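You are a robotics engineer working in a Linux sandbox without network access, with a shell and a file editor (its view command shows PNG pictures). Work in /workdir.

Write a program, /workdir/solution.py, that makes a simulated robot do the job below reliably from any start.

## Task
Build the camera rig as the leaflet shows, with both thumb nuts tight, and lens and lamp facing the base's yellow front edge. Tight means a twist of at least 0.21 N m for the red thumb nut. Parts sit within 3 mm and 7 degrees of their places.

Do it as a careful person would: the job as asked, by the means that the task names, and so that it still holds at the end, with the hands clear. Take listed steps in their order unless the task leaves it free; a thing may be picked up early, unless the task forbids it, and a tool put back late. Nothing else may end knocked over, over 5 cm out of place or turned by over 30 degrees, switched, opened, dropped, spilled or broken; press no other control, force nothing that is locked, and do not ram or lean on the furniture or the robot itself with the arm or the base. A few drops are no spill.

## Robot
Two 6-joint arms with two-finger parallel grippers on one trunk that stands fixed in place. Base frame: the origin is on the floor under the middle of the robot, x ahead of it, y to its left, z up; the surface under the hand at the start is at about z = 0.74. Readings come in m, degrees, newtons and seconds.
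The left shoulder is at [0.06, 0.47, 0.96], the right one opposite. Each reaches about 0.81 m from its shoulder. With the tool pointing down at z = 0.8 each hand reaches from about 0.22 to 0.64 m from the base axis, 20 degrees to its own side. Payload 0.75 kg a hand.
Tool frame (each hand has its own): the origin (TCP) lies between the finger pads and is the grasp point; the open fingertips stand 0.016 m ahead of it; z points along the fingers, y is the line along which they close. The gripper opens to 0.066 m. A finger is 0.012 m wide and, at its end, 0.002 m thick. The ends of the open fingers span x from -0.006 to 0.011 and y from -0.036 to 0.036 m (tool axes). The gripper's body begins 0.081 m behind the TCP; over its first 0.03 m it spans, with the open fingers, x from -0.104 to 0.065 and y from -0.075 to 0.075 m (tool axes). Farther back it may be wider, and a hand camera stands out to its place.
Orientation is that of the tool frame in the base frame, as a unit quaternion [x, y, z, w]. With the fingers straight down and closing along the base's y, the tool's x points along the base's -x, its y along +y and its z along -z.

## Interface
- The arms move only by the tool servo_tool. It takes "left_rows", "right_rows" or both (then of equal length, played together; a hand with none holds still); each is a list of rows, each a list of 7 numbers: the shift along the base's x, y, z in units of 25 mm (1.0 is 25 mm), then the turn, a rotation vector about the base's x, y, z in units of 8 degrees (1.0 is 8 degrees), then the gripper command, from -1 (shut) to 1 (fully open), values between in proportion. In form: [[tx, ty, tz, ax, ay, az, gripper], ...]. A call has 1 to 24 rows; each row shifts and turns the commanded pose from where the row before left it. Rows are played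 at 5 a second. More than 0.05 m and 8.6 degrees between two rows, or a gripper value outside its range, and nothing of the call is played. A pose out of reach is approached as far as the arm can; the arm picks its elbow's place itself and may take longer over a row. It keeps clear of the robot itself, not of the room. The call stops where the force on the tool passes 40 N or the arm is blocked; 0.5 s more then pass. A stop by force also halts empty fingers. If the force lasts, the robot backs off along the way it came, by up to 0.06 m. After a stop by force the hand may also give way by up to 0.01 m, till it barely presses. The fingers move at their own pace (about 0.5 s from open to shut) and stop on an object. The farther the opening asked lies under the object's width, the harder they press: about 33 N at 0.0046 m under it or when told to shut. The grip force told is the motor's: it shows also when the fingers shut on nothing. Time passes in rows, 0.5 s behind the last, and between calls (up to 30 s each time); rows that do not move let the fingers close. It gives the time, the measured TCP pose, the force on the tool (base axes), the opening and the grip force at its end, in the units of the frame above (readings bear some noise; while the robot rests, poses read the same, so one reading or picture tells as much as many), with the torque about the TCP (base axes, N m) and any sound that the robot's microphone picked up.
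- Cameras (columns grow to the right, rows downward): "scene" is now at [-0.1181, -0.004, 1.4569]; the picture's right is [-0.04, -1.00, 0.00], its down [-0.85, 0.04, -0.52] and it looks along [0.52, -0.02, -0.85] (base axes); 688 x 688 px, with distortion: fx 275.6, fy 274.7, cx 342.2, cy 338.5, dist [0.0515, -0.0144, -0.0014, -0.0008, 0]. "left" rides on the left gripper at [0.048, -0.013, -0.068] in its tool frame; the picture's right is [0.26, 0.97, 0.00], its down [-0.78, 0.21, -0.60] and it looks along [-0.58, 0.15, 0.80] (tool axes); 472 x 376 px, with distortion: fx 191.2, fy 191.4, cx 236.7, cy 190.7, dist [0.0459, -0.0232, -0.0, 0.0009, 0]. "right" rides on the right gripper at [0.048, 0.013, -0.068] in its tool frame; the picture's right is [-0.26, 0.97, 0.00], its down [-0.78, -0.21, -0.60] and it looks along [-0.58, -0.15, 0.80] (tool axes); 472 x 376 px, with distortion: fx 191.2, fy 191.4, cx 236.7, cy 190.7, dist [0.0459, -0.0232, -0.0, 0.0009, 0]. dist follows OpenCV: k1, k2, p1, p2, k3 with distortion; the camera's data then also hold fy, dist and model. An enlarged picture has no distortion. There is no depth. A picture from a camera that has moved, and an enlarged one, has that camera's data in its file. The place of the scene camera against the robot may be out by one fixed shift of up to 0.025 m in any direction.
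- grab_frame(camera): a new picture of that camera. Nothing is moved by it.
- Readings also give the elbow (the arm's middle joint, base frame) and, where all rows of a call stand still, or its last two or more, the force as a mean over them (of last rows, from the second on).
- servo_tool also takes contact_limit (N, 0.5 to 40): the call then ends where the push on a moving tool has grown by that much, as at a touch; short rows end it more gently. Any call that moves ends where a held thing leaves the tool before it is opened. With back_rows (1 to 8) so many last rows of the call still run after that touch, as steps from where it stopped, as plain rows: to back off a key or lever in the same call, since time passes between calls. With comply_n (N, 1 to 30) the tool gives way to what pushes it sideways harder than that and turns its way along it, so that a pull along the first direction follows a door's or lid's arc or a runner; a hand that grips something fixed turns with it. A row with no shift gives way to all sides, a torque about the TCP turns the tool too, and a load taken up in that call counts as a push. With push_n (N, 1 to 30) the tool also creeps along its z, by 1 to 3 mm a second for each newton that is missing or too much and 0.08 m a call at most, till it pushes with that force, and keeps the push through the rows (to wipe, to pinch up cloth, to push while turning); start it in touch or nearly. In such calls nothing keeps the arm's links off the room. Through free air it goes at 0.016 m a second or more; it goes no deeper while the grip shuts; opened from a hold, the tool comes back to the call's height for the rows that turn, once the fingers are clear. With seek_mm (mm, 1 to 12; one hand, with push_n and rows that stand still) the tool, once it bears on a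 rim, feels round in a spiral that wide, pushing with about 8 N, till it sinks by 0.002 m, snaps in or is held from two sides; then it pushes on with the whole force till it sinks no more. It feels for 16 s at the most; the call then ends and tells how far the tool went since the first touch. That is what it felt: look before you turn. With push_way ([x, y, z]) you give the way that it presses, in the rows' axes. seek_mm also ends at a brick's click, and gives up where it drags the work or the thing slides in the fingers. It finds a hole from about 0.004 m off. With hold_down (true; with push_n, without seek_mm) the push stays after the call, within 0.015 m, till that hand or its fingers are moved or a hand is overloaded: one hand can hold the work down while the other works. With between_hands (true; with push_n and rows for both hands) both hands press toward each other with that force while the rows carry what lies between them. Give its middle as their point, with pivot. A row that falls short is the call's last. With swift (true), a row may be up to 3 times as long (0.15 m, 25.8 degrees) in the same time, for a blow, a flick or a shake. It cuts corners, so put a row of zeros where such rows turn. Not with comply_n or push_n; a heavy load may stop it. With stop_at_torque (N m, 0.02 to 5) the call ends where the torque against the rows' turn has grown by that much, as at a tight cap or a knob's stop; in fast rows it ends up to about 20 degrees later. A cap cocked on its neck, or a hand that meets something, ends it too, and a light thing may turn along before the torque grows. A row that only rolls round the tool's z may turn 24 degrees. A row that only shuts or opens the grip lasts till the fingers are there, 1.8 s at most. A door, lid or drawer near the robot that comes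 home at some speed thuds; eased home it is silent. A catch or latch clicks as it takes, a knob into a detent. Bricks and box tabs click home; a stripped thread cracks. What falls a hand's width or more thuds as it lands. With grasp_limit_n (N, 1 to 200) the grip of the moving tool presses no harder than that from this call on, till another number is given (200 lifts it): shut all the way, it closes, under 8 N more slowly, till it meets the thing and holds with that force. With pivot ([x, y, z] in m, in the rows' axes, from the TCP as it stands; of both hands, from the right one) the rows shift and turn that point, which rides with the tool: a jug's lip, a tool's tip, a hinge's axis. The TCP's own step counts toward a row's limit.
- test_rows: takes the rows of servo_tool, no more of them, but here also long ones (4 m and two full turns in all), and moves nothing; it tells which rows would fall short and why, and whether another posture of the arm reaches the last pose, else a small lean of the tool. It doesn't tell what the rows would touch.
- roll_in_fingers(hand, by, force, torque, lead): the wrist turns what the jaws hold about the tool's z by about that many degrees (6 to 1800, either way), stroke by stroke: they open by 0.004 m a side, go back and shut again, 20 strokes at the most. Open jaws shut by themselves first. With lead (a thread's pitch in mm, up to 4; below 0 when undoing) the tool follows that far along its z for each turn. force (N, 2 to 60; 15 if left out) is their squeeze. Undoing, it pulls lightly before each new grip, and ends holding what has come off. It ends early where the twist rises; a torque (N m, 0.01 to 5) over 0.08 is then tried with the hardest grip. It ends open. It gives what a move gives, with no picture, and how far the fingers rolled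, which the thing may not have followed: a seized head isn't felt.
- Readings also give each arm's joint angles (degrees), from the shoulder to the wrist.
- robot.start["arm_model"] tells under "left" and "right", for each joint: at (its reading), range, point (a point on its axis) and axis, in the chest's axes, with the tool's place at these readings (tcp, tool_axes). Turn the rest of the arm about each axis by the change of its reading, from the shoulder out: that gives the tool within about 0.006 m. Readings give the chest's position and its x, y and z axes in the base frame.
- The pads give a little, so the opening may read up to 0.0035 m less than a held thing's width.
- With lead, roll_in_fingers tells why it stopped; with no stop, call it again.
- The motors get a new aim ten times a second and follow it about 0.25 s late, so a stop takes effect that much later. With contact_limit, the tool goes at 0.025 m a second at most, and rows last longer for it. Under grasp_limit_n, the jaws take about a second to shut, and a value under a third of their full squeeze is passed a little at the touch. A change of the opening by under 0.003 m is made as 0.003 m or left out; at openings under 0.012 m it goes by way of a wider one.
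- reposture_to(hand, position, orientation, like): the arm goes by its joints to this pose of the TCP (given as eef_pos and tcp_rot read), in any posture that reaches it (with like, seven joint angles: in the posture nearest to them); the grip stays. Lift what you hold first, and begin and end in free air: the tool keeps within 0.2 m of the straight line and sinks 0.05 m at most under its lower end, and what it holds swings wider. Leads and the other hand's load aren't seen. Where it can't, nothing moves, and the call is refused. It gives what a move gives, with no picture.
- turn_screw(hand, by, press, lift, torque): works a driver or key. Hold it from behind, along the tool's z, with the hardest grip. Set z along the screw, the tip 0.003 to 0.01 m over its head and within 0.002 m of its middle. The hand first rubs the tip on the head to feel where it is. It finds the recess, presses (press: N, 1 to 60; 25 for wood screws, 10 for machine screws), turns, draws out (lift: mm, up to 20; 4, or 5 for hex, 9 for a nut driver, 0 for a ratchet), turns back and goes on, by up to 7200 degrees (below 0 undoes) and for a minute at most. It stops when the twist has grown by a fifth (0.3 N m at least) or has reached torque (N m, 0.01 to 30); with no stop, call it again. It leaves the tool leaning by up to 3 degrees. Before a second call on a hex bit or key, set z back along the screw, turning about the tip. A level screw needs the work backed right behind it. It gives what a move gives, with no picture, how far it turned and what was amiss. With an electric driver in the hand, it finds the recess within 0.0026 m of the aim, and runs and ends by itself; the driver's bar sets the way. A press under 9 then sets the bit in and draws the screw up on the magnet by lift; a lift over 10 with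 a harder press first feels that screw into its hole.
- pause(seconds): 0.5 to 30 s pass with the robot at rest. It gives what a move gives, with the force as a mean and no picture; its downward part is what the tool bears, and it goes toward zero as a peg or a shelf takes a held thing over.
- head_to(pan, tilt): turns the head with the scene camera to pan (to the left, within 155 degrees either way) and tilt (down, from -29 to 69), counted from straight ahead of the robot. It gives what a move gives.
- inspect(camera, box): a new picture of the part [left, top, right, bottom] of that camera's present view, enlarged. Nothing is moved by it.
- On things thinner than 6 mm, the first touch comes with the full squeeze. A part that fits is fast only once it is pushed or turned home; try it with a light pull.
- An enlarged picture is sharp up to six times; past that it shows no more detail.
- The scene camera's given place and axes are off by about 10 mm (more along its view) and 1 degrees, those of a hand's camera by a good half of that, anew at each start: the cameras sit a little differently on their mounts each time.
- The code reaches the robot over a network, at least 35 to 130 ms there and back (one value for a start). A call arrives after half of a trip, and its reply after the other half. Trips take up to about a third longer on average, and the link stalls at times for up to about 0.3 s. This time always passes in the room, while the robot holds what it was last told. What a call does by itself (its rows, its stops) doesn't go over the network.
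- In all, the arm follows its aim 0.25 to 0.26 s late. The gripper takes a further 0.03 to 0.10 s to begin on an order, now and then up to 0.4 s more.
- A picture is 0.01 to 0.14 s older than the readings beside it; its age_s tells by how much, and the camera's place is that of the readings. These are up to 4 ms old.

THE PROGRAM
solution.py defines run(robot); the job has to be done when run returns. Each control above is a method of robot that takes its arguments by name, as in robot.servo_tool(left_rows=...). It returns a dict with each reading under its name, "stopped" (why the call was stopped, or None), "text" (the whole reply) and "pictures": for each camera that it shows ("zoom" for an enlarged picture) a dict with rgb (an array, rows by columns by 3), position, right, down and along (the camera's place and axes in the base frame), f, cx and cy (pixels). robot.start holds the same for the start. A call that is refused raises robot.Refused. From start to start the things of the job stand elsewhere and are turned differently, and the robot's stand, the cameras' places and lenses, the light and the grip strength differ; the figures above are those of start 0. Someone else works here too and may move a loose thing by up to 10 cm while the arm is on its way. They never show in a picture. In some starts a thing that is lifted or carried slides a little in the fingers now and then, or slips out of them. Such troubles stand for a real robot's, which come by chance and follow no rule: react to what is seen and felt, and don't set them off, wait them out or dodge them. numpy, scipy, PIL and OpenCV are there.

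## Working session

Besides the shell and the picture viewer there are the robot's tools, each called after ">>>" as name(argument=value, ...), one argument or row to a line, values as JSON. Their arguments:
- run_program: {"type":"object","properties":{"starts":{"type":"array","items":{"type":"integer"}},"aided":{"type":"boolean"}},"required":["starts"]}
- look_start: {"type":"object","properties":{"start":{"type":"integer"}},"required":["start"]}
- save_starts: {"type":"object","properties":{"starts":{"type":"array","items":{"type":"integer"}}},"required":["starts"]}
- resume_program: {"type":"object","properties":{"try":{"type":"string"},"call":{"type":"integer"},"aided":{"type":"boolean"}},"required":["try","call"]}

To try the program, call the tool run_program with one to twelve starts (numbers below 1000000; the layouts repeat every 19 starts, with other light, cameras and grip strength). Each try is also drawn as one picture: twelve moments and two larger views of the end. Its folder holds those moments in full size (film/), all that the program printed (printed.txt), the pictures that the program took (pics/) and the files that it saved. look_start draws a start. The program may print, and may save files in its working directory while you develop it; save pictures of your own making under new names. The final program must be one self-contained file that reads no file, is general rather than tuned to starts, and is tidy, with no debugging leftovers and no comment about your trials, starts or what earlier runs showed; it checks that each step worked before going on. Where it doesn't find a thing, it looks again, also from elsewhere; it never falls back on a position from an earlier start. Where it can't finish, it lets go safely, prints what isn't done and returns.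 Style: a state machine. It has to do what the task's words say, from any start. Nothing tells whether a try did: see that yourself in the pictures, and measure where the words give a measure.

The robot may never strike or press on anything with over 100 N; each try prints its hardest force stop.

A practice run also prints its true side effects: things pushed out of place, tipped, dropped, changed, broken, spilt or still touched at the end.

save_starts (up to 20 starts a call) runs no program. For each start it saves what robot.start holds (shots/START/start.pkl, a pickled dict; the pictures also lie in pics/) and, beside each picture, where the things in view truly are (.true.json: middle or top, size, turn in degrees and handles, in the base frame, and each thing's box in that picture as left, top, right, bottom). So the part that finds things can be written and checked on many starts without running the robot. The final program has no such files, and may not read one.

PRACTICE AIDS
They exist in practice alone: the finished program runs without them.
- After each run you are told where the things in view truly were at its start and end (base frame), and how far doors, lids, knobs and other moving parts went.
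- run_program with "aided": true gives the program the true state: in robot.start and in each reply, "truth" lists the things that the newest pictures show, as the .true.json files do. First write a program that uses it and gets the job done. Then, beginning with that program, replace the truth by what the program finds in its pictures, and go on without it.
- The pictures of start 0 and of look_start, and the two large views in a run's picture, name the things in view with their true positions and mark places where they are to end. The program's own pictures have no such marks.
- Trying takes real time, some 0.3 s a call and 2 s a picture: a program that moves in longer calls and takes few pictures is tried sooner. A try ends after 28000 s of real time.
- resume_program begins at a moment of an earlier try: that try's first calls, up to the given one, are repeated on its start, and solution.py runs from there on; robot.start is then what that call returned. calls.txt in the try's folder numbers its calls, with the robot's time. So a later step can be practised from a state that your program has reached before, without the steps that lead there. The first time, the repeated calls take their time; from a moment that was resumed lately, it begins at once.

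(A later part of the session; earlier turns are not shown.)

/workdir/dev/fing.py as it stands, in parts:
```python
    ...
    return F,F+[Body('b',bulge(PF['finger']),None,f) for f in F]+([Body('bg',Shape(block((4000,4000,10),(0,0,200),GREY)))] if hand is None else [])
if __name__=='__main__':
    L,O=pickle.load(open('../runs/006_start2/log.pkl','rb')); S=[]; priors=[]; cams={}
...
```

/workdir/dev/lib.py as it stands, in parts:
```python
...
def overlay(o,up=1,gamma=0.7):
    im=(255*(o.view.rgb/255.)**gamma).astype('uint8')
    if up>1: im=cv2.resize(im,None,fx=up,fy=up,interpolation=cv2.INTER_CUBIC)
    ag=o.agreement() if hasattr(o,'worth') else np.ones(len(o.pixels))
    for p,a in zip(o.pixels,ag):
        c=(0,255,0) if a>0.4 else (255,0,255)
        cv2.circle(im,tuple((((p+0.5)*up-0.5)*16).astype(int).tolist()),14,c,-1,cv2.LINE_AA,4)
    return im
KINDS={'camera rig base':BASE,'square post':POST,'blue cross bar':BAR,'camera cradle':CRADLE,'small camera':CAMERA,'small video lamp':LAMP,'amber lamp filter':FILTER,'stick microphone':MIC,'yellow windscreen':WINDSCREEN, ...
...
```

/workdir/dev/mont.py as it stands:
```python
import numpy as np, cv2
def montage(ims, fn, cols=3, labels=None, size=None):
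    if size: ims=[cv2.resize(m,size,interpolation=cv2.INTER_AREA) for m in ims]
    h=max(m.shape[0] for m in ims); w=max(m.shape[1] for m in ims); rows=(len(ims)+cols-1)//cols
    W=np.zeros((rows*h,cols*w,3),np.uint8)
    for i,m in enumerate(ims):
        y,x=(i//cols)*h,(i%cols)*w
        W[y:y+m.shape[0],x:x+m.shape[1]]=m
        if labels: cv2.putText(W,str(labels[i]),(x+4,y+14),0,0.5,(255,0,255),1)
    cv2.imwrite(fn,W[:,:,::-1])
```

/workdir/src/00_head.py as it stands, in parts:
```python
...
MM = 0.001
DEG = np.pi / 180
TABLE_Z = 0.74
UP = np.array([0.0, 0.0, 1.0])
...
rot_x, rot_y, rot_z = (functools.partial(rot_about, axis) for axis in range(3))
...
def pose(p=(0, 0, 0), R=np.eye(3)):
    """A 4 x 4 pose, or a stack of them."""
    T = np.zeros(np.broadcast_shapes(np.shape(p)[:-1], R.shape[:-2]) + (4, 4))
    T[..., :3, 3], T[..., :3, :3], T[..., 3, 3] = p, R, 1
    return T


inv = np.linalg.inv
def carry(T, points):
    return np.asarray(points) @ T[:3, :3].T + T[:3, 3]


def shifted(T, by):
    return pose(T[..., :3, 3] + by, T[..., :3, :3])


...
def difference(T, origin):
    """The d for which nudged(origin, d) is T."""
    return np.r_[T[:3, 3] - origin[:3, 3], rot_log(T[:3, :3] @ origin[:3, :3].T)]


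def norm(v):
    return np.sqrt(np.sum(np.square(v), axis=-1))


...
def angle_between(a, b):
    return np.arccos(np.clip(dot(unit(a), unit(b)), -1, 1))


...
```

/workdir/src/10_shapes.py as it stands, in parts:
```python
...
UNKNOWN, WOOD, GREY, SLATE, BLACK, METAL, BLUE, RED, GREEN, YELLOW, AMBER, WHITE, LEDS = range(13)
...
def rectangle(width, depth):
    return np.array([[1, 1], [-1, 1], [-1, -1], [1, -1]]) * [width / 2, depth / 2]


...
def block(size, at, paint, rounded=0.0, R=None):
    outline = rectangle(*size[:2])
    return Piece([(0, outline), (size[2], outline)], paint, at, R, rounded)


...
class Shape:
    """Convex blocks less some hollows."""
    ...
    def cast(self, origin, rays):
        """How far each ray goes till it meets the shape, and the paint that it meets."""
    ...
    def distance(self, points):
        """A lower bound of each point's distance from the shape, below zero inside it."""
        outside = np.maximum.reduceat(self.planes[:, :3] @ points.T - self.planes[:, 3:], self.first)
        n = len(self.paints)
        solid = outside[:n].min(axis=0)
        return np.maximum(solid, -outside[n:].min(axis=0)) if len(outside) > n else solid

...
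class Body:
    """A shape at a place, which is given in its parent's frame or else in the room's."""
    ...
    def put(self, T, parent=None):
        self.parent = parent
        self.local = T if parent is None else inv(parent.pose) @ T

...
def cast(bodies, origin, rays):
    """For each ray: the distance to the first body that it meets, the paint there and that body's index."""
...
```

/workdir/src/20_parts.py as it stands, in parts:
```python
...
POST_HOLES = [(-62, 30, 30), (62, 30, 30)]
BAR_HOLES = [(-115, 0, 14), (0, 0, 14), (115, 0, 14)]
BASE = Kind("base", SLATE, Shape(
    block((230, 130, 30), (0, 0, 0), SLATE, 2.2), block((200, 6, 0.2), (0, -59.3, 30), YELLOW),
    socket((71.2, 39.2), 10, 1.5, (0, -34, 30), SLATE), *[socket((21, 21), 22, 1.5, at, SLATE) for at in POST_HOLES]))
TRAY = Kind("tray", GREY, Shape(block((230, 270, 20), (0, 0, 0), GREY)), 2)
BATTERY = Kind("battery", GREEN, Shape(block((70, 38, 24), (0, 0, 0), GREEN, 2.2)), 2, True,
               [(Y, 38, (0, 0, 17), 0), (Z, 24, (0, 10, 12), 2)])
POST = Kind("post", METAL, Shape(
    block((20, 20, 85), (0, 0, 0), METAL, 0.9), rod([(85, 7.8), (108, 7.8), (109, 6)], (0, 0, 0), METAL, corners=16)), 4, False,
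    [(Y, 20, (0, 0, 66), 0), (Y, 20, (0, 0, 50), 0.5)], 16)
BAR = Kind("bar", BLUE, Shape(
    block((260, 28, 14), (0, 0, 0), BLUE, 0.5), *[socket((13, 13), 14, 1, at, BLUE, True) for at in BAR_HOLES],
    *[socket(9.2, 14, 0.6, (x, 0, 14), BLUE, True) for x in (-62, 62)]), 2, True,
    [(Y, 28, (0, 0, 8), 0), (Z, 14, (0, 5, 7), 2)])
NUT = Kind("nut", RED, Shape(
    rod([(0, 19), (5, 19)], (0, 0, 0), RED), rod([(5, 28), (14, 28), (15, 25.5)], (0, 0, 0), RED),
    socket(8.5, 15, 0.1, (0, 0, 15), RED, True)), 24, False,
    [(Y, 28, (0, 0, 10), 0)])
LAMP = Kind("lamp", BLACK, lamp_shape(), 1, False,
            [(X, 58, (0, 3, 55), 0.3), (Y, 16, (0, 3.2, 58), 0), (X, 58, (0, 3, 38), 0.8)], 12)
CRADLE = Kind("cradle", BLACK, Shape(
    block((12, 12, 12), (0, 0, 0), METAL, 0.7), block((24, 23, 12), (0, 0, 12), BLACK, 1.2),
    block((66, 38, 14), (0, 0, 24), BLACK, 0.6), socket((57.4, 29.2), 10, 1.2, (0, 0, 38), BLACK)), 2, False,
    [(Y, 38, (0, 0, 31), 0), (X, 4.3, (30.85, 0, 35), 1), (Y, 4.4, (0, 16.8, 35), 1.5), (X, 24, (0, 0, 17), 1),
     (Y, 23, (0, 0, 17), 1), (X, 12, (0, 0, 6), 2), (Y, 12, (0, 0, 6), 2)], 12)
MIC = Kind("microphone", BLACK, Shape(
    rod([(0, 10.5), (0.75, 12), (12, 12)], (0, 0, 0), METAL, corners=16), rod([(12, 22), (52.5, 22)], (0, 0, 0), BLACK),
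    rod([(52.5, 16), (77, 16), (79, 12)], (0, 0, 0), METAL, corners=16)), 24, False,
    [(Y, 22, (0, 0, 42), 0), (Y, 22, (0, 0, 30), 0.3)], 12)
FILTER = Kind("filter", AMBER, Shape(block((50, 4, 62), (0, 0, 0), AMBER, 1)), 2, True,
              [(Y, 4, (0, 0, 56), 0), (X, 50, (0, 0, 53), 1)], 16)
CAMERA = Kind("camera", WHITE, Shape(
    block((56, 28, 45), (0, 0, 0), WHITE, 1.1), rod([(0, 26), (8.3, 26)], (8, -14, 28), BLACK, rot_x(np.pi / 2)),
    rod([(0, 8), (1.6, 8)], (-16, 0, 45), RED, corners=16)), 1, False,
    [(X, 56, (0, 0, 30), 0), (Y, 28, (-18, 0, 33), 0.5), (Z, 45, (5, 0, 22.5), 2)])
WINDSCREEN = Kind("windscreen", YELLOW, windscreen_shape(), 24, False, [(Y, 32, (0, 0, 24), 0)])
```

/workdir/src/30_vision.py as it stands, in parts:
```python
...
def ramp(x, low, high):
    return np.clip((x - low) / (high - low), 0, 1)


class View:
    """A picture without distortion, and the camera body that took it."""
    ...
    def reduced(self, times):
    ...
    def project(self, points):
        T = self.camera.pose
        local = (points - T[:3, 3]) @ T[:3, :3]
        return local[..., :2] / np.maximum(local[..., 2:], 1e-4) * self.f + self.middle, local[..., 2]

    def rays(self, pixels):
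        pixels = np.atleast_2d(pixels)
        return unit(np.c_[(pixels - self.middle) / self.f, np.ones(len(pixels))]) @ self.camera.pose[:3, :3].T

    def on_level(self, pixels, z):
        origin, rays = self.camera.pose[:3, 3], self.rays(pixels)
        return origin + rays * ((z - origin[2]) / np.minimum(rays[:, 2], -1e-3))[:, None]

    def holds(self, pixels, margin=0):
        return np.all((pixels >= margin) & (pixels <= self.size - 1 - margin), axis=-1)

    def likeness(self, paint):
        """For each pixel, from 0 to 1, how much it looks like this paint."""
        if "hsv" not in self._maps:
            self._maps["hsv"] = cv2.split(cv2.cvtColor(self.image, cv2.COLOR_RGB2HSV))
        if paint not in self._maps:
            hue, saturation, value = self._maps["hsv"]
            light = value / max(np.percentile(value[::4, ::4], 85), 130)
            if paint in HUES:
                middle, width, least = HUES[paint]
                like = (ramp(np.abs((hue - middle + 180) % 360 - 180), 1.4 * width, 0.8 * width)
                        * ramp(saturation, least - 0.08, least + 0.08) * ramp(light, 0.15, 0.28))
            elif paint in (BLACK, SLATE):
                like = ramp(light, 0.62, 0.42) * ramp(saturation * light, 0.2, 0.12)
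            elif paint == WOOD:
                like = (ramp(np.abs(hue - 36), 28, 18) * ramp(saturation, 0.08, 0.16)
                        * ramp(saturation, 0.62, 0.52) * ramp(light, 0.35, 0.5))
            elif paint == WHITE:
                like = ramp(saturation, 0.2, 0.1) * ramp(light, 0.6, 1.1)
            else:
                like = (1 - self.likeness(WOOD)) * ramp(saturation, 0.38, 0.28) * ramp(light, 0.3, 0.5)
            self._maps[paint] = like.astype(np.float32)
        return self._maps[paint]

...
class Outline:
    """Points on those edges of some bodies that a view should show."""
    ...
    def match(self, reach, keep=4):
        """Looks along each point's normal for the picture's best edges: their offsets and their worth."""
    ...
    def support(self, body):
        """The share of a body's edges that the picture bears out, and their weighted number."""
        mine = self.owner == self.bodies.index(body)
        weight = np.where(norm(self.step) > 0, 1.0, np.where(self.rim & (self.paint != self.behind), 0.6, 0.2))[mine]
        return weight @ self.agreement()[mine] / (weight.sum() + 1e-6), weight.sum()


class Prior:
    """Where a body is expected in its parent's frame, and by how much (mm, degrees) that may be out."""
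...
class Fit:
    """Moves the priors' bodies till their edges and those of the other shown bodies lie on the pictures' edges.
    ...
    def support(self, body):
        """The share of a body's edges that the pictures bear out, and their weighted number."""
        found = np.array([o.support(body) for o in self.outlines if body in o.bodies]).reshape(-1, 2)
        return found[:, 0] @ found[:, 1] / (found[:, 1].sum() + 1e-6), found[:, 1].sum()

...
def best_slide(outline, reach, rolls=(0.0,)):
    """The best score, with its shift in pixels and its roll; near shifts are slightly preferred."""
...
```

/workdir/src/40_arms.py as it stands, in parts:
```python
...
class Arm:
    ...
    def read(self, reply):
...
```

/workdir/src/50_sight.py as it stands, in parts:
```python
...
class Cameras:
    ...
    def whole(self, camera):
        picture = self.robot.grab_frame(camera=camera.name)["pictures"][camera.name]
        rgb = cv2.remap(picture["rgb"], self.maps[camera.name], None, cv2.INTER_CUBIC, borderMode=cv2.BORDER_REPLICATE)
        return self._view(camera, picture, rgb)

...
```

View /workdir/pics/a.png

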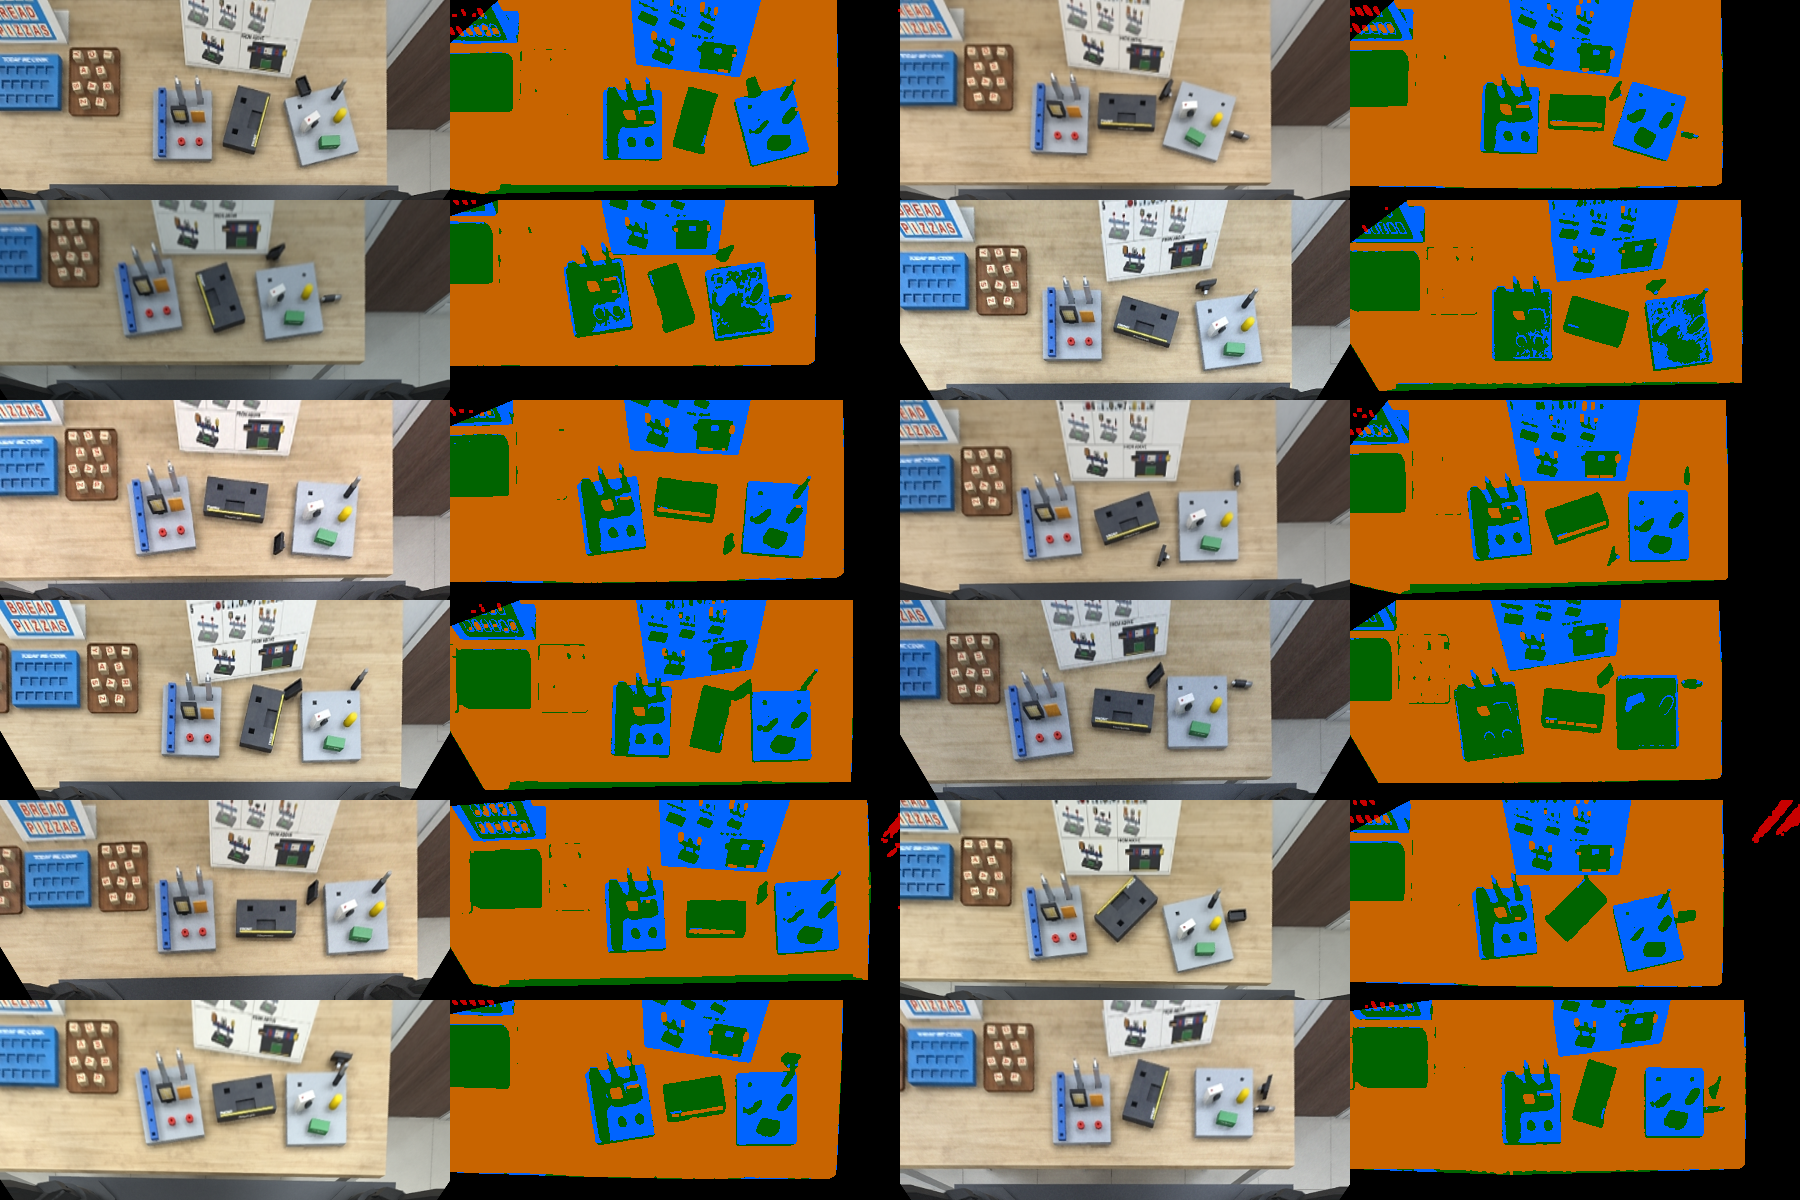

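```bash
cd /workdir && cat > src/60_bench.py <<'E'


# ---------------------------------------------------------------- the table and the things on it

class Part(Body):
    """A thing of the job. It is to end at seat, in its carrier's frame."""

    def __init__(self, kind, carrier=None, seat=(0, 0, 0)):
        super().__init__(kind.name, kind.shape)
        self.kind, self.carrier, self.seat = kind, carrier, pose(np.array(seat) * MM)
        self.found, self.seated = False, False


class Chart:
    """A map of the table from the scene camera: how far each place is from its edge and from tall things."""

    CORNER, CELL, SIZE = np.array([0.15, -0.9]), 0.004, (200, 450)

    def __init__(self, view, known=None):
        cells = np.dstack(np.meshgrid(*map(np.arange, self.SIZE), indexing="ij"))
        pixels = view.project(np.dstack([self.CORNER + cells * self.CELL, np.full(self.SIZE, TABLE_Z)]))[0].astype(np.float32)
        wood = self._opened(cv2.remap(view.likeness(WOOD), pixels, None, cv2.INTER_LINEAR) > 0.4, 3)
        _, labels, stats, _ = cv2.connectedComponentsWithStats(wood)
        largest = (labels == 1 + stats[1:, cv2.CC_STAT_AREA].argmax()).astype(np.uint8)
        top = cv2.fillConvexPoly(np.zeros_like(wood), cv2.convexHull(cv2.findNonZero(largest)), 1)
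        tall = np.zeros_like(wood)
        if known:
            hidden = cast(known, view.camera.pose[:3, 3], view.rays(pixels.reshape(-1, 2)))[2].reshape(self.SIZE) >= 0
            tall = self._opened((top > wood) & ~hidden, 17)
        self.from_edge = cv2.distanceTransform(np.pad(top, 1), cv2.DIST_L2, 5)[1:-1, 1:-1] * self.CELL
        self.from_tall = (cv2.distanceTransform(1 - tall, cv2.DIST_L2, 5) - cv2.distanceTransform(tall, cv2.DIST_L2, 5)) * self.CELL

    @staticmethod
    def _opened(mask, size):
        return cv2.morphologyEx(mask.astype(np.uint8), cv2.MORPH_OPEN, np.ones((size, size), np.uint8))

    def at(self, grid, points):
        cells = np.round((points[..., :2] - self.CORNER) / self.CELL).astype(int)
        return grid[tuple(np.moveaxis(np.clip(cells, 0, np.array(self.SIZE) - 1), -1, 0))]

    def free(self, points):
        return np.minimum(self.at(self.from_edge, points), self.at(self.from_tall, points))


class Bench:
    """The model of the table: the base, the trays and the parts, in the order of the leaflet."""

    def __init__(self, arms):
        self.arms, self.chart = arms, None
        self.table = Body("table", Shape(block((1400, 3000, 30), (800, 0, -30), WOOD)), pose(TABLE_Z * UP))
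        self.base, self.trays = Part(BASE), [Part(TRAY), Part(TRAY)]
        battery = Part(BATTERY, self.base, (0, -34, 20))
        self.posts = [Part(POST, self.base, (x, y, z - 22)) for x, y, z in POST_HOLES]
        self.bar = Part(BAR, self.base, (0, 30, 93))
        self.nuts = [Part(NUT, post, (0, 0, 99)) for post in self.posts]
        lamp, cradle, mic = (Part(kind, self.bar, (at[0], 0, 2)) for kind, at in zip((LAMP, CRADLE, MIC), BAR_HOLES))
        self.parts = [battery, *self.posts, self.bar, *self.nuts, lamp, cradle, mic,
                      Part(FILTER, lamp, (0, -7.7, 24.7)), Part(CAMERA, cradle, (0, 0, 28)), Part(WINDSCREEN, mic, (0, 0, 52.5))]

    @property
    def things(self):
        return [part for part in [self.base] + self.trays + self.parts if part.found]

    @property
    def scene(self):
        return [self.table] + self.things + [body for arm in self.arms.values() for body in arm.bodies]

    def floor_under(self, points):
        """The surface under each point, as an index into floors."""
        which = np.zeros(len(points), int)
        for index, floor in enumerate(self.floors[1:], 1):
            local = carry(inv(floor.pose), points)
            which[np.all(np.abs(local[:, :2]) < floor.shape.high[:2], axis=1)] = index
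        return which

    @property
    def floors(self):
        return [self.table] + [part for part in self.trays + [self.base] if part.found]

    @staticmethod
    def best_view(views, point):
        return min(views, key=lambda view: np.abs(view.project(point)[0] / view.size - 0.5).max())

    def _guesses(self, part, views, near):
        """Slides the part's outline over the pictures in every way in which it may lie, wherever its paint shows."""
        kind, large = part.kind, not part.kind.grips
        spacing, reduction = (0.06, 4) if large else (0.04, 2)
        grid = np.mgrid[0.2:0.85:spacing, -0.75:0.6:spacing, 0:1].reshape(3, -1).T
        grid = grid[(self.chart.free(grid) > -0.01) & (self.chart.at(self.chart.from_edge, grid) > 0)]
        if near is not None:
            grid = grid[norm(grid[:, :2] - near[:2]) < 0.25]
        guesses = []
        for index, floor in enumerate(self.floors[:1] if large else self.floors):
            level = carry(floor.pose, floor.shape.high)[2]
            stances = [(np.eye(4), 2 * np.pi / kind.turns)] if large else kind.rests
            if floor in self.trays and kind.sunk:
                stances = stances + [(pose(-kind.sunk * UP), 2 * np.pi / kind.turns)]
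            around = rectangle(spacing, spacing) @ np.eye(2, 3)
            for spot in grid[np.any([self.floor_under(grid + corner) == index for corner in around], axis=0)] + level * UP:
                view = self.best_view(views, spot).reduced(reduction)
                pixel, depth = view.project(spot + kind.shape.centre.min() * UP + 0.015 * UP)
                scale = view.f / depth
                size = int(1.2 * spacing * scale)
                patch = cv2.getRectSubPix(view.likeness(kind.paint), (size, size), tuple(pixel))
                if not view.holds(pixel) or patch.mean() < (0.5 if large else 0.06):
                    continue
                for rest, repeat in stances:
                    for yaw in np.linspace(0, repeat, int(repeat / min(0.3, 0.03 / kind.shape.radius)) + 1, endpoint=False):
                        part.put(pose(spot, rot_z(yaw)) @ rest)
                        outline = Outline(view, [part], [part, floor], 3.0, 70)
                        score, shift, _ = best_slide(outline, int(0.6 * spacing * scale) + 1)
                        centre = view.on_level(view.project(part.centre)[0] + shift, part.centre[2])
                        if self.floor_under(centre)[0] == index:
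                            guesses.append((score, shifted(part.pose, centre[0] - part.centre)))
        return sorted(guesses, key=lambda guess: -guess[0])

    def judge(self, part, view):
        """How well the part, where it is now, explains the picture: by its edges, and by its paints."""
        scene = [body for body in self.scene if body is not part] + [part]
        edges, _ = Outline(view, [part], scene, 2.5).match(3).support(part)
        corners = view.project(carry(part.pose, part.shape.corners))[0]
        low, high = corners.min(axis=0), corners.max(axis=0)
        pixels = np.dstack(np.meshgrid(*np.linspace(low - 6, high + 6, 48).T)).reshape(-1, 2)
        pixels = pixels[view.holds(pixels)]
        _, paints, which = cast(scene, view.camera.pose[:3, 3], view.rays(pixels))
        x, y = np.round(pixels).astype(int).T
        mine = which == len(scene) - 1
        shares = [view.likeness(paint)[y, x][mine & (paints == paint)] for paint in np.unique(paints[mine])]
        inside = sum(share.mean() * len(share) ** 0.5 for share in shares) / (sum(len(share) ** 0.5 for share in shares) + 1)
        bare = ~mine & np.isin(paints, (WOOD, GREY)) & (part.kind.paint not in (METAL, WHITE, GREY))
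        spilt = view.likeness(part.kind.paint)[y, x][bare].sum() / (mine.sum() + 1)
        return edges, inside, spilt

    def overlaps(self, part):
        points = carry(part.pose, part.kind.skin)
        others = [other for other in self.things if other is not part and (not part.kind.grips or other not in self.trays)]
        return any(other.shape.distance(carry(inv(other.pose), points)).min() < -4 * MM for other in others
                   if norm(other.centre - part.centre) < other.shape.radius + part.shape.radius)

    def find(self, part, views, near=None):
        """Looks for a part in the pictures, and puts it at the place that suits them best."""
        part.found, tried, results = False, [], []
        large = not part.kind.grips
        for score, T in self._guesses(part, views, near):
            part.put(T)
            if any(norm(T[:3, 3] - other[:3, 3]) < 8 * MM and np.allclose(T[:3, :3], other[:3, :3], atol=0.05) for other in tried) or self.overlaps(part):
                continue
            tried.append(T)
            view = self.best_view(views, part.centre)
            prior = Prior(part, (10, 10, 15 if large else 1), (1, 1, 10))
            Fit([(view, [part], self.scene + [part])], [prior], ((4, 4), (2, 4), (1, 3)) if large else ((2, 3), (1, 3), (1, 3)), 200)
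            edges, inside, spilt = self.judge(part, view)
            results.append((edges * (inside - spilt), part.pose, (score, edges, inside, spilt)))
            if len(tried) == 25:
                break
        results.sort(key=lambda result: -result[0])
        self.results = results
        if results:
            part.put(results[0][1])
            part.found = True
        return part.found

    def survey(self, whole, tiles):
        """Finds the base and the trays, sets the scene camera right by them, and finds the parts."""
        self.chart = Chart(whole)
        large = [self.base] + self.trays
        for part in large:
            self.find(part, tiles)
        priors = [Prior(whole.camera, (2, 2, 20), (1, 1, 0.1))]
        priors += [Prior(part, (30, 30, 0.1), (0.05, 0.05, 5), pose(np.r_[part.pose[:2, 3], TABLE_Z], rot_z(np.arctan2(part.pose[1, 0], part.pose[0, 0])))) for part in large]
        Fit([(view, large, self.scene) for view in tiles], priors, ((2, 4), (1, 4), (1, 3)))
        self.chart = Chart(whole, large)
E
cd dev; cat > t_find.py <<'E'
from lib import *
def load(s):
    L=pickle.load(open(glob.glob(f'../runs/0[01][08]_start{s}/log.pkl')[0],'rb'))
    head=Body('scene',None,L['views'][0][4]); V=[View(head,v[1],v[2],*v[3]) for v in L['views'][:4]]
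    return L,head,V
def errs(B,L):
    tr=L['truth']; out={}
    P=[];Q=[]
    for p in B.things:
        c=[t for t in tr if KINDS.get(t['name']) is p.kind]
        if not c: continue
        t=min(c,key=lambda t:norm(np.array(t['centre'])-p.centre)); out[p]=t
        P.append(p.centre);Q.append(t['centre'])
    P=np.array(P);Q=np.array(Q); ok=norm((P-Q)-np.median(P-Q,0))<0.02
    a=P[ok,:2]-P[ok,:2].mean(0); b=Q[ok,:2]-Q[ok,:2].mean(0); th=np.arctan2((a[:,0]*b[:,1]-a[:,1]*b[:,0]).sum(),(a*b).sum())
    W=pose(R=rot_z(th)); W[:2,3]=Q[ok,:2].mean(0)-rot_z(th)[:2,:2]@P[ok,:2].mean(0)
    return out,W
def report(B,L):
    m,W=errs(B,L); s=''
    for p,t in m.items():
        T=W@p.pose; e=(carry(T,p.shape.centre)-t['centre'])/MM; tilt=angle_between(T[:3,2],UP)/DEG
        if p.kind.twins.shape[0]==4 and p.kind is not POST: tilt=min(tilt,180-tilt)
        yaw=np.arctan2(T[1,0],T[0,0])/DEG; rep=360/p.kind.turns; dy=(yaw-t['yaw']+rep/2)%rep-rep/2
        if t['tilt'] or p.kind.round: dy=0
        if norm(e)>3.5 or abs(tilt-t['tilt'])>5 or abs(dy)>4: s+=' !%s %s t%d/%d y%d'%(p.name,e.round(0),tilt,t['tilt'],dy)
    return s
if __name__=='__main__':
  ims=[]
  for s in map(int,sys.argv[1:]):
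    L,head,V=load(s); B=Bench({}); t0=time.time(); h0=head.local
    B.survey(V[0],V[1:]); msg='%d cam %s %.1fs'%(s,(difference(head.local,h0)*U).round(1),time.time()-t0)
    for p in sorted(B.parts,key=lambda p:p.kind.paint in (BLACK,METAL)):
        t0=time.time(); B.find(p,V[1:]); r=B.results
        alt=[x for x in r if norm(x[1][:3,3]-r[0][1][:3,3])>0.006 and norm(carry(x[1],p.shape.centre)-p.centre)>0.004]
        msg+=' %s %.2f/%.2f(%.0fs)'%(p.name[:3],r[0][0] if r else 0,alt[0][0] if alt else 0,time.time()-t0)
    print(msg); print('   ',report(B,L),flush=True)
    for v in V[1:]: ims.append(overlay(Outline(v,B.things,B.scene,4).match(3))[80:600])
  montage(ims,f'../pics/f{sys.argv[1]}.png',3)
E
(python3 t_find.py 20 21 & python3 t_find.py 22 25; wait)
```

```text
22 cam [-0.  -0.  13.9  0.1  0.2 -0. ] 2.7s bat 0.72/0.45(1s) bar 0.76/0.35(2s) nut 0.77/0.76(0s) nut 0.77/0.76(0s) fil 0.71/0.41(1s) cam 0.56/0.39(37s) win 0.81/0.78(1s) pos 0.59/0.48(9s) pos 0.58/0.48(9s) lam 0.51/0.50(27s) cra 0.47/0.45(14s) mic 0.38/0.24(4s)
     !battery [-2. -4.  0.] t0/0 y0 !bar [-0.  4.  0.] t0/0 y0 !cradle [-216.  245.   31.] t0/41 y0 !microphone [-0. -6.  0.] t89/90 y0 !camera [ 1. -3.  0.] t0/0 y0 !windscreen [ 0. -5.  1.] t0/0 y0
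20 cam [-0.1 -0.   4.5  0.1 -0.4 -0. ] 3.3s bat 0.71/0.32(1s) bar 0.77/0.47(1s) nut 0.80/0.78(0s) nut 0.78/0.77(1s) fil 0.74/0.45(1s) cam 0.58/0.28(44s) win 0.84/0.76(1s) pos 0.65/0.64(10s) pos 0.66/0.64(10s) lam 0.51/0.41(38s) cra 0.64/0.32(20s) mic 0.69/0.64(5s)
     !battery [-1. -4.  1.] t0/0 y-1 !post [1. 3. 1.] t0/0 y3 !bar [-1.  4.  0.] t0/0 y0 !lamp [ -33. -285.   16.] t89/0 y-10 !microphone [ 1. -4.  1.] t0/0 y0 !windscreen [-0. -4.  1.] t0/0 y0
25 cam [ 0.   0.1 19.  -0.3  0.5  0. ] 3.2s bat 0.69/0.30(1s) bar 0.78/0.57(2s) nut 0.80/0.78(0s) nut 0.78/0.59(0s) fil 0.71/0.44(0s) cam 0.63/0.40(47s) win 0.84/0.77(1s) pos 0.67/0.66(10s) pos 0.67/0.66(11s) lam 0.50/0.48(31s) cra 0.47/0.41(16s) mic 0.73/0.68(4s)
     !tray [-1. -4. -0.] t0/0 y0 !tray [ 30. 622.  -0.] t0/0 y-7 !battery [-2. -5.  1.] t0/0 y0 !post [3. 5. 1.] t0/0 y0 !post [2. 5. 1.] t0/0 y4 !bar [1. 5. 0.] t0/0 y0 !nut [0. 4. 1.] t0/0 y0 !lamp [-8.  0. 12.] t0/0 y0 !microphone [ 0. -5.  1.] t0/0 y0 !windscreen [-1. -4.  1.] t0/0 y0
21 cam [-0.4 -0.  22.8 -0.  -0.4 -0. ] 3.0s bat 0.78/0.63(1s) bar 0.22/0.20(1s) nut 0.00/0.00(0s) nut 0.00/0.00(0s) fil 0.45/0.43(1s) cam 0.54/0.32(36s) win 0.82/0.79(1s) pos 0.40/0.37(8s) pos 0.38/0.37(9s) lam 0.36/0.19(25s) cra 0.53/0.48(14s) mic 0.33/0.24(3s)
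     !post [ -93. -383.    0.] t0/0 y-15 !post [-172. -360.    0.] t0/0 y-15 !bar [128.   6. -20.] t0/0 y0 !lamp [ 2.  4. -8.] t0/0 y0 !microphone [ 35. 466.  30.] t90/90 y0 !filter [  9.  11. -10.] t89/0 y-52
```

View /workdir/pics/f20.png

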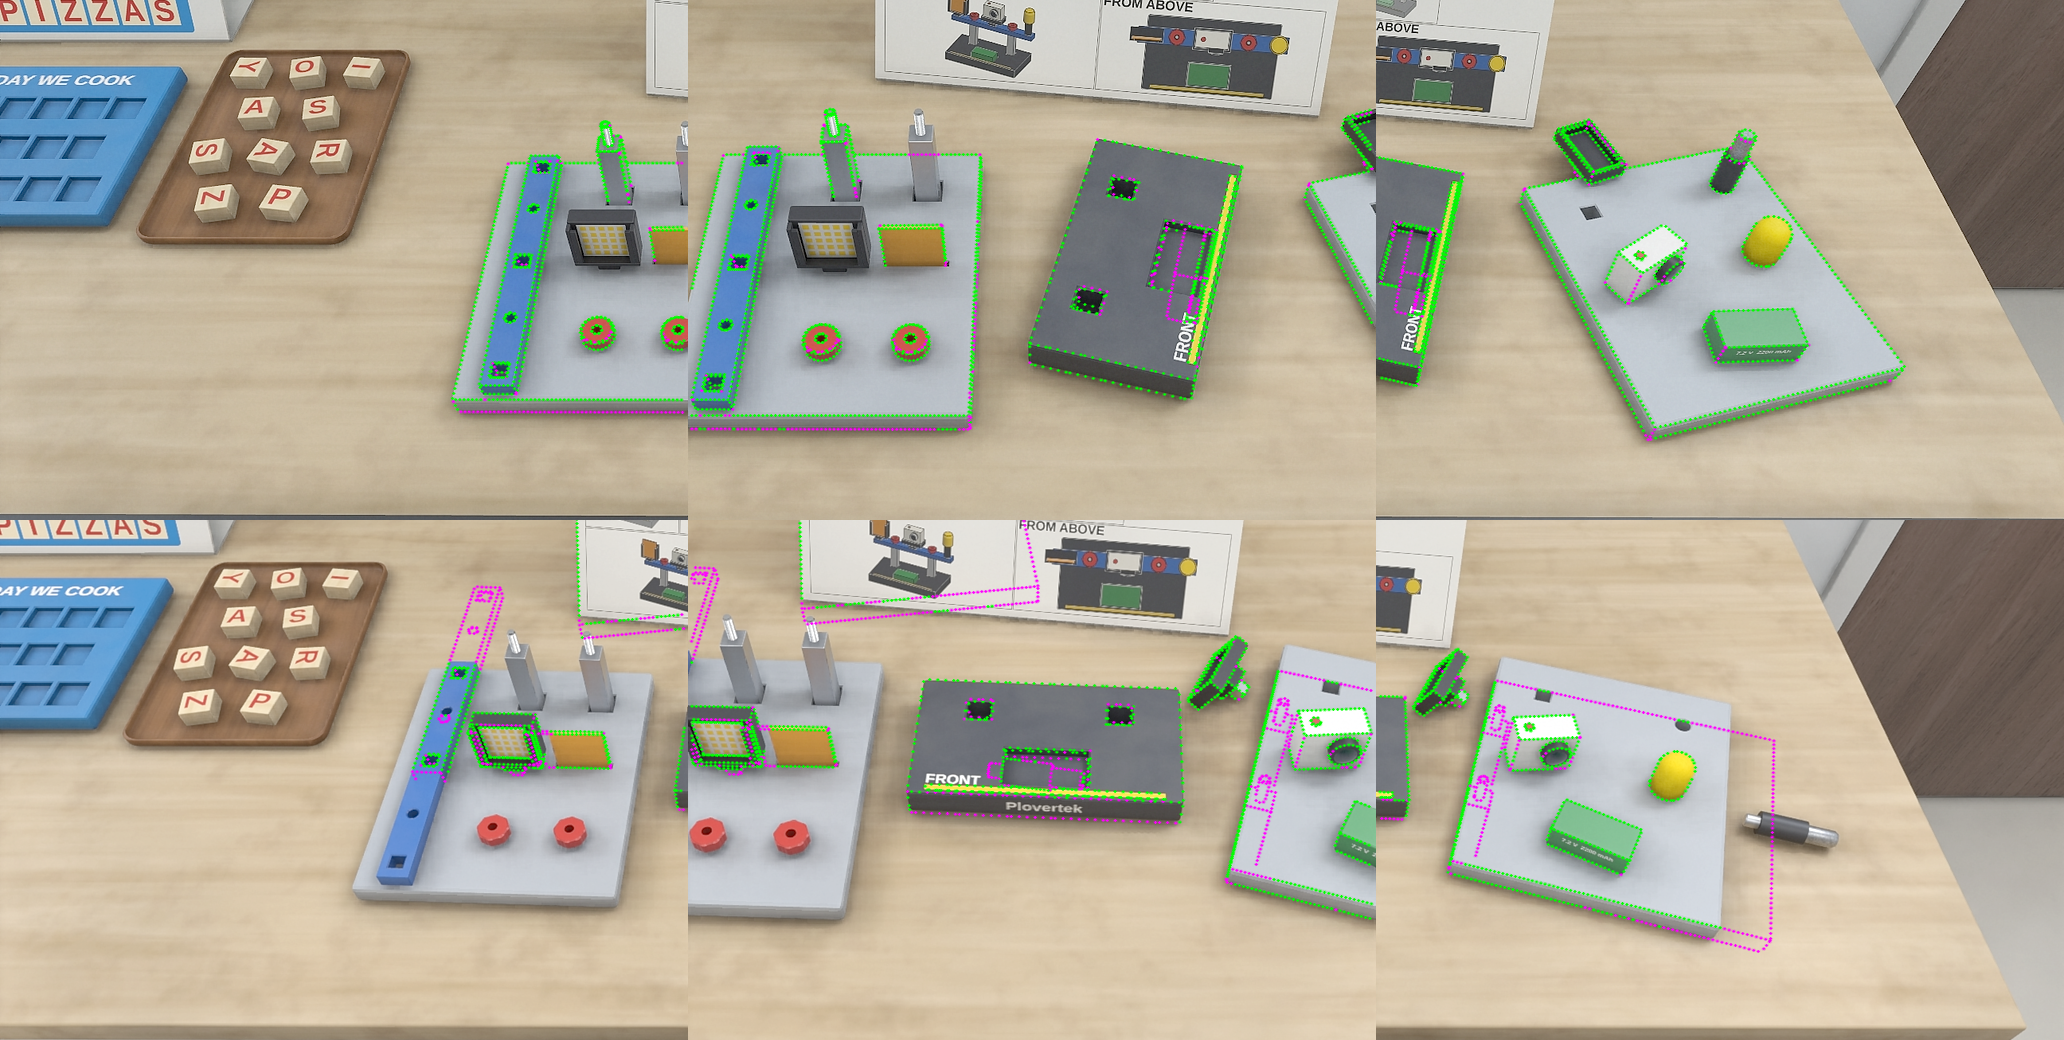

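```bash
cd /workdir && python3 - <<'E'
p='src/60_bench.py'; s=open(p).read()
a=s.index('    def floor_under'); 
s=s[:a]+'''    @property
    def floors(self):
        return [self.table] + [part for part in self.trays + [self.base] if part.found]

    def floor_under(self, points):
        """The surface under each point, as an index into floors."""
        which = np.zeros(len(points), int)
        for index, floor in enumerate(self.floors[1:], 1):
            local = carry(inv(floor.pose), points)
            which[np.all(np.abs(local[:, :2]) < floor.shape.high[:2], axis=1)] = index
        return which

    def overlaps(self, part):
        """Whether the part's core lies inside another thing."""
        core = carry(part.pose, part.shape.centre + 0.5 * (part.kind.skin - part.shape.centre))
        return any(other.shape.distance(carry(inv(other.pose), core)).min() < -2 * MM for other in self.things
                   if other is not part and norm(other.centre - part.centre) < other.shape.radius + part.shape.radius)


class Search:
    """Looks for one part in pictures of the scene camera, in every way in which it may stand or lie."""

    def __init__(self, bench, part, views):
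        part.found = False
        self.bench, self.part, self.kind, self.views = bench, part, part.kind, views
        self.scene = bench.scene
        self.strange = {view: self._strangeness(view) for view in views}

    def _strangeness(self, view):
        """For each pixel, how little it looks like the surface that the model has there; zero on known things."""
        small = view.reduced(3)
        pixels = np.dstack(np.meshgrid(*map(np.arange, small.size)))
        which = cast(self.scene, view.camera.pose[:3, 3], small.rays(pixels.reshape(-1, 2)))[2].reshape(pixels.shape[:2])
        logs, strange = np.log(small.image + 15), np.zeros(which.shape, np.float32)
        spots = small.on_level(pixels.reshape(-1, 2), TABLE_Z + 0.03).reshape(which.shape + (3,))
        for floor in self.bench.floors:
            here = (which == self.scene.index(floor)) & (self.bench.chart.free(spots) > 0)
            if here.any():
                change = logs[here] - np.median(logs[here], axis=0)
                light = change.mean(axis=1, keepdims=True)
                strange[here] = np.maximum(ramp(norm(change - light), 0.08, 0.16), ramp(np.abs(light[:, 0] + 0.05), 0.15, 0.3))
        return cv2.resize(strange, tuple(view.size))

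    def _view_of(self, point):
        return min(self.views, key=lambda view: np.abs(view.project(point)[0] / view.size - 0.5).max())

    def _spots(self, spacing):
        """Places on the floors at which the part's paint shows."""
        bench = self.bench
        grid = np.mgrid[0.2:0.85:spacing, -0.75:0.6:spacing, 0:1].reshape(3, -1).T
        under = np.array([bench.floor_under(grid + np.r_[corner, 0]) for corner in rectangle(spacing, spacing)])
        shows = {view: self.strange[view] * view.likeness(self.kind.paint) for view in self.views}
        for index, floor in enumerate(bench.floors if self.kind.grips else [bench.table]):
            for spot in grid[(under == index).any(axis=0)] + carry(floor.pose, floor.shape.high)[2] * UP:
                view = self._view_of(spot)
                pixel, depth = view.project(spot + 0.015 * UP)
                size = int(1.2 * spacing * view.f / depth)
                share = cv2.getRectSubPix(shows[view], (size, size), tuple(pixel)).mean()
                if view.holds(pixel) and share > (0.05 if self.kind.grips else 0.25):
                    yield floor, spot, view

    def _guesses(self):
        """Slides the part's outline over the picture round each spot; the best places come first."""
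        part, kind, spacing, guesses = self.part, self.kind, 0.04, []
        for floor, spot, view in self._spots(spacing):
            view = view.reduced(2)
            reach = int(0.6 * spacing * view.f / view.project(spot)[1]) + 1
            stances = kind.rests if kind.grips else [(np.eye(4), 2 * np.pi / kind.turns)]
            if floor in self.bench.trays and kind.sunk:
                stances = stances + [(pose(-kind.sunk * UP), 2 * np.pi / kind.turns)]
            for rest, repeat in stances:
                for yaw in np.linspace(0, repeat, int(repeat / min(0.3, 0.022 / kind.shape.radius)) + 1, endpoint=False):
                    part.put(pose(spot, rot_z(yaw)) @ rest)
                    score, shift, _ = best_slide(Outline(view, [part], [part, floor], 3.0, 70), reach)
                    centre = view.on_level(view.project(part.centre)[0] + shift, part.centre[2])
                    if self.bench.floors[self.bench.floor_under(centre)[0]] is floor:
                        guesses.append((score, shifted(part.pose, centre[0] - part.centre)))
        return [T for _, T in sorted(guesses, key=lambda guess: -guess[0])]

    def worth(self):
        """How well the part, where it is now, explains the picture: by its edges, and by its paints."""
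        part, view, scene = self.part, self._view_of(self.part.centre), self.scene + [self.part]
        edges, _ = Outline(view, [part], scene, 2.5).match(3).support(part)
        corners = view.project(carry(part.pose, part.shape.corners))[0]
        pixels = np.dstack(np.meshgrid(*np.linspace(corners.min(axis=0) - 8, corners.max(axis=0) + 8, 48).T)).reshape(-1, 2)
        pixels = pixels[view.holds(pixels)]
        _, paints, which = cast(scene, view.camera.pose[:3, 3], view.rays(pixels))
        x, y = np.round(pixels).astype(int).T
        mine, strange = which == len(self.scene), self.strange[view][y, x]
        shares = [(view.likeness(paint)[y, x] * (0.4 + 0.6 * strange))[mine & (paints == paint)] for paint in np.unique(paints[mine])]
        inside = sum(share.mean() * len(share) ** 0.5 for share in shares) / (sum(len(share) ** 0.5 for share in shares) + 1)
        spilt = (view.likeness(self.kind.paint)[y, x] * strange)[~mine].sum() / (mine.sum() + 1)
        return edges * (inside - 0.5 * spilt)

    def refine(self):
        part, view = self.part, self._view_of(self.part.centre)
        prior = Prior(part, (10, 10, 1 if self.kind.grips else 15), (1, 1, 10))
        Fit([(view, [part], self.scene + [part])], [prior], ((2, 4), (1, 3), (1, 3)), 200)
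        return self.worth()

    def run(self):
        """Puts the part at the place that suits the pictures best, and tells how well that is."""
        part, tried, results = self.part, [], [(0.0, self.part.pose)]
        for T in self._guesses():
            part.put(T)
            known = any(norm(T[:3, 3] - other[:3, 3]) < 6 * MM and np.allclose(T[:3, :3], other[:3, :3], atol=0.05) for other in tried)
            if len(tried) < 30 and not known and not self.bench.overlaps(part):
                tried.append(T)
                results.append((self.refine(), part.pose))
        self.results = sorted(results, key=lambda result: -result[0])
        worth, T = max(results, key=lambda result: result[0])
        part.put(T)
        part.found = worth > 0.1
        return worth
'''
open(p,'w').write(s)
p='src/30_vision.py'; s=open(p).read()
s=s.replace('''            elif paint == WHITE:
                like = ramp(saturation, 0.2, 0.1) * ramp(light, 0.6, 1.1)
''','''            elif paint == WHITE:
                like = ramp(saturation, 0.22, 0.12) * ramp(light, 0.45, 0.9)
            elif paint == LEDS:
                like = ramp(light, 0.35, 0.55)
''')
open(p,'w').write(s)
p='dev/t_find.py'; s=open(p).read()
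s=s.replace("if __name__",'''def survey(B,V):
    whole,tiles=V[0],V[1:]
    B.chart = Chart(whole)
    large = [B.base] + B.trays
    w=[Search(B,part,[whole]).run() for part in large]
    priors = [Prior(whole.camera, (2, 2, 20), (1, 1, 0.1))]
    priors += [Prior(part, (30, 30, 0.1), (0.05, 0.05, 5), pose(np.r_[part.pose[:2, 3], TABLE_Z], rot_z(np.arctan2(part.pose[1, 0], part.pose[0, 0])))) for part in large]
    Fit([(view, large, B.scene) for view in tiles], priors, ((2, 4), (1, 4), (1, 3)))
    B.chart = Chart(whole, large)
    return np.array(w).round(2)
if __name__''')
s=s.replace("B.survey(V[0],V[1:]); msg='%d cam %s %.1fs'%(s,(difference(head.local,h0)*U).round(1),","w=survey(B,V); msg='%d %s %.1fs'%(s,w,")
s=s.replace("key=lambda p:p.kind.paint in (BLACK,METAL))","key=lambda p:[BLUE,GREEN,RED,AMBER,YELLOW,WHITE,BLACK,METAL].index(p.kind.paint))")
s=s.replace("B.find(p,V[1:]); r=B.results","S=Search(B,p,V[1:]); S.run(); r=S.results")
s=s.replace("norm(e)>3.5","norm(e)>7")
open(p,'w').write(s)
E
cd dev; (python3 t_find.py 20 21 26 27 29 31 > /tmp/a & python3 t_find.py 22 25 33 34 35 37 >/tmp/b; wait; cat /tmp/a /tmp/b)
```

```text
Still running in the background as job /tmp/bash_jobs.1000/6b4493d09cb8 (pid 2745).
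```

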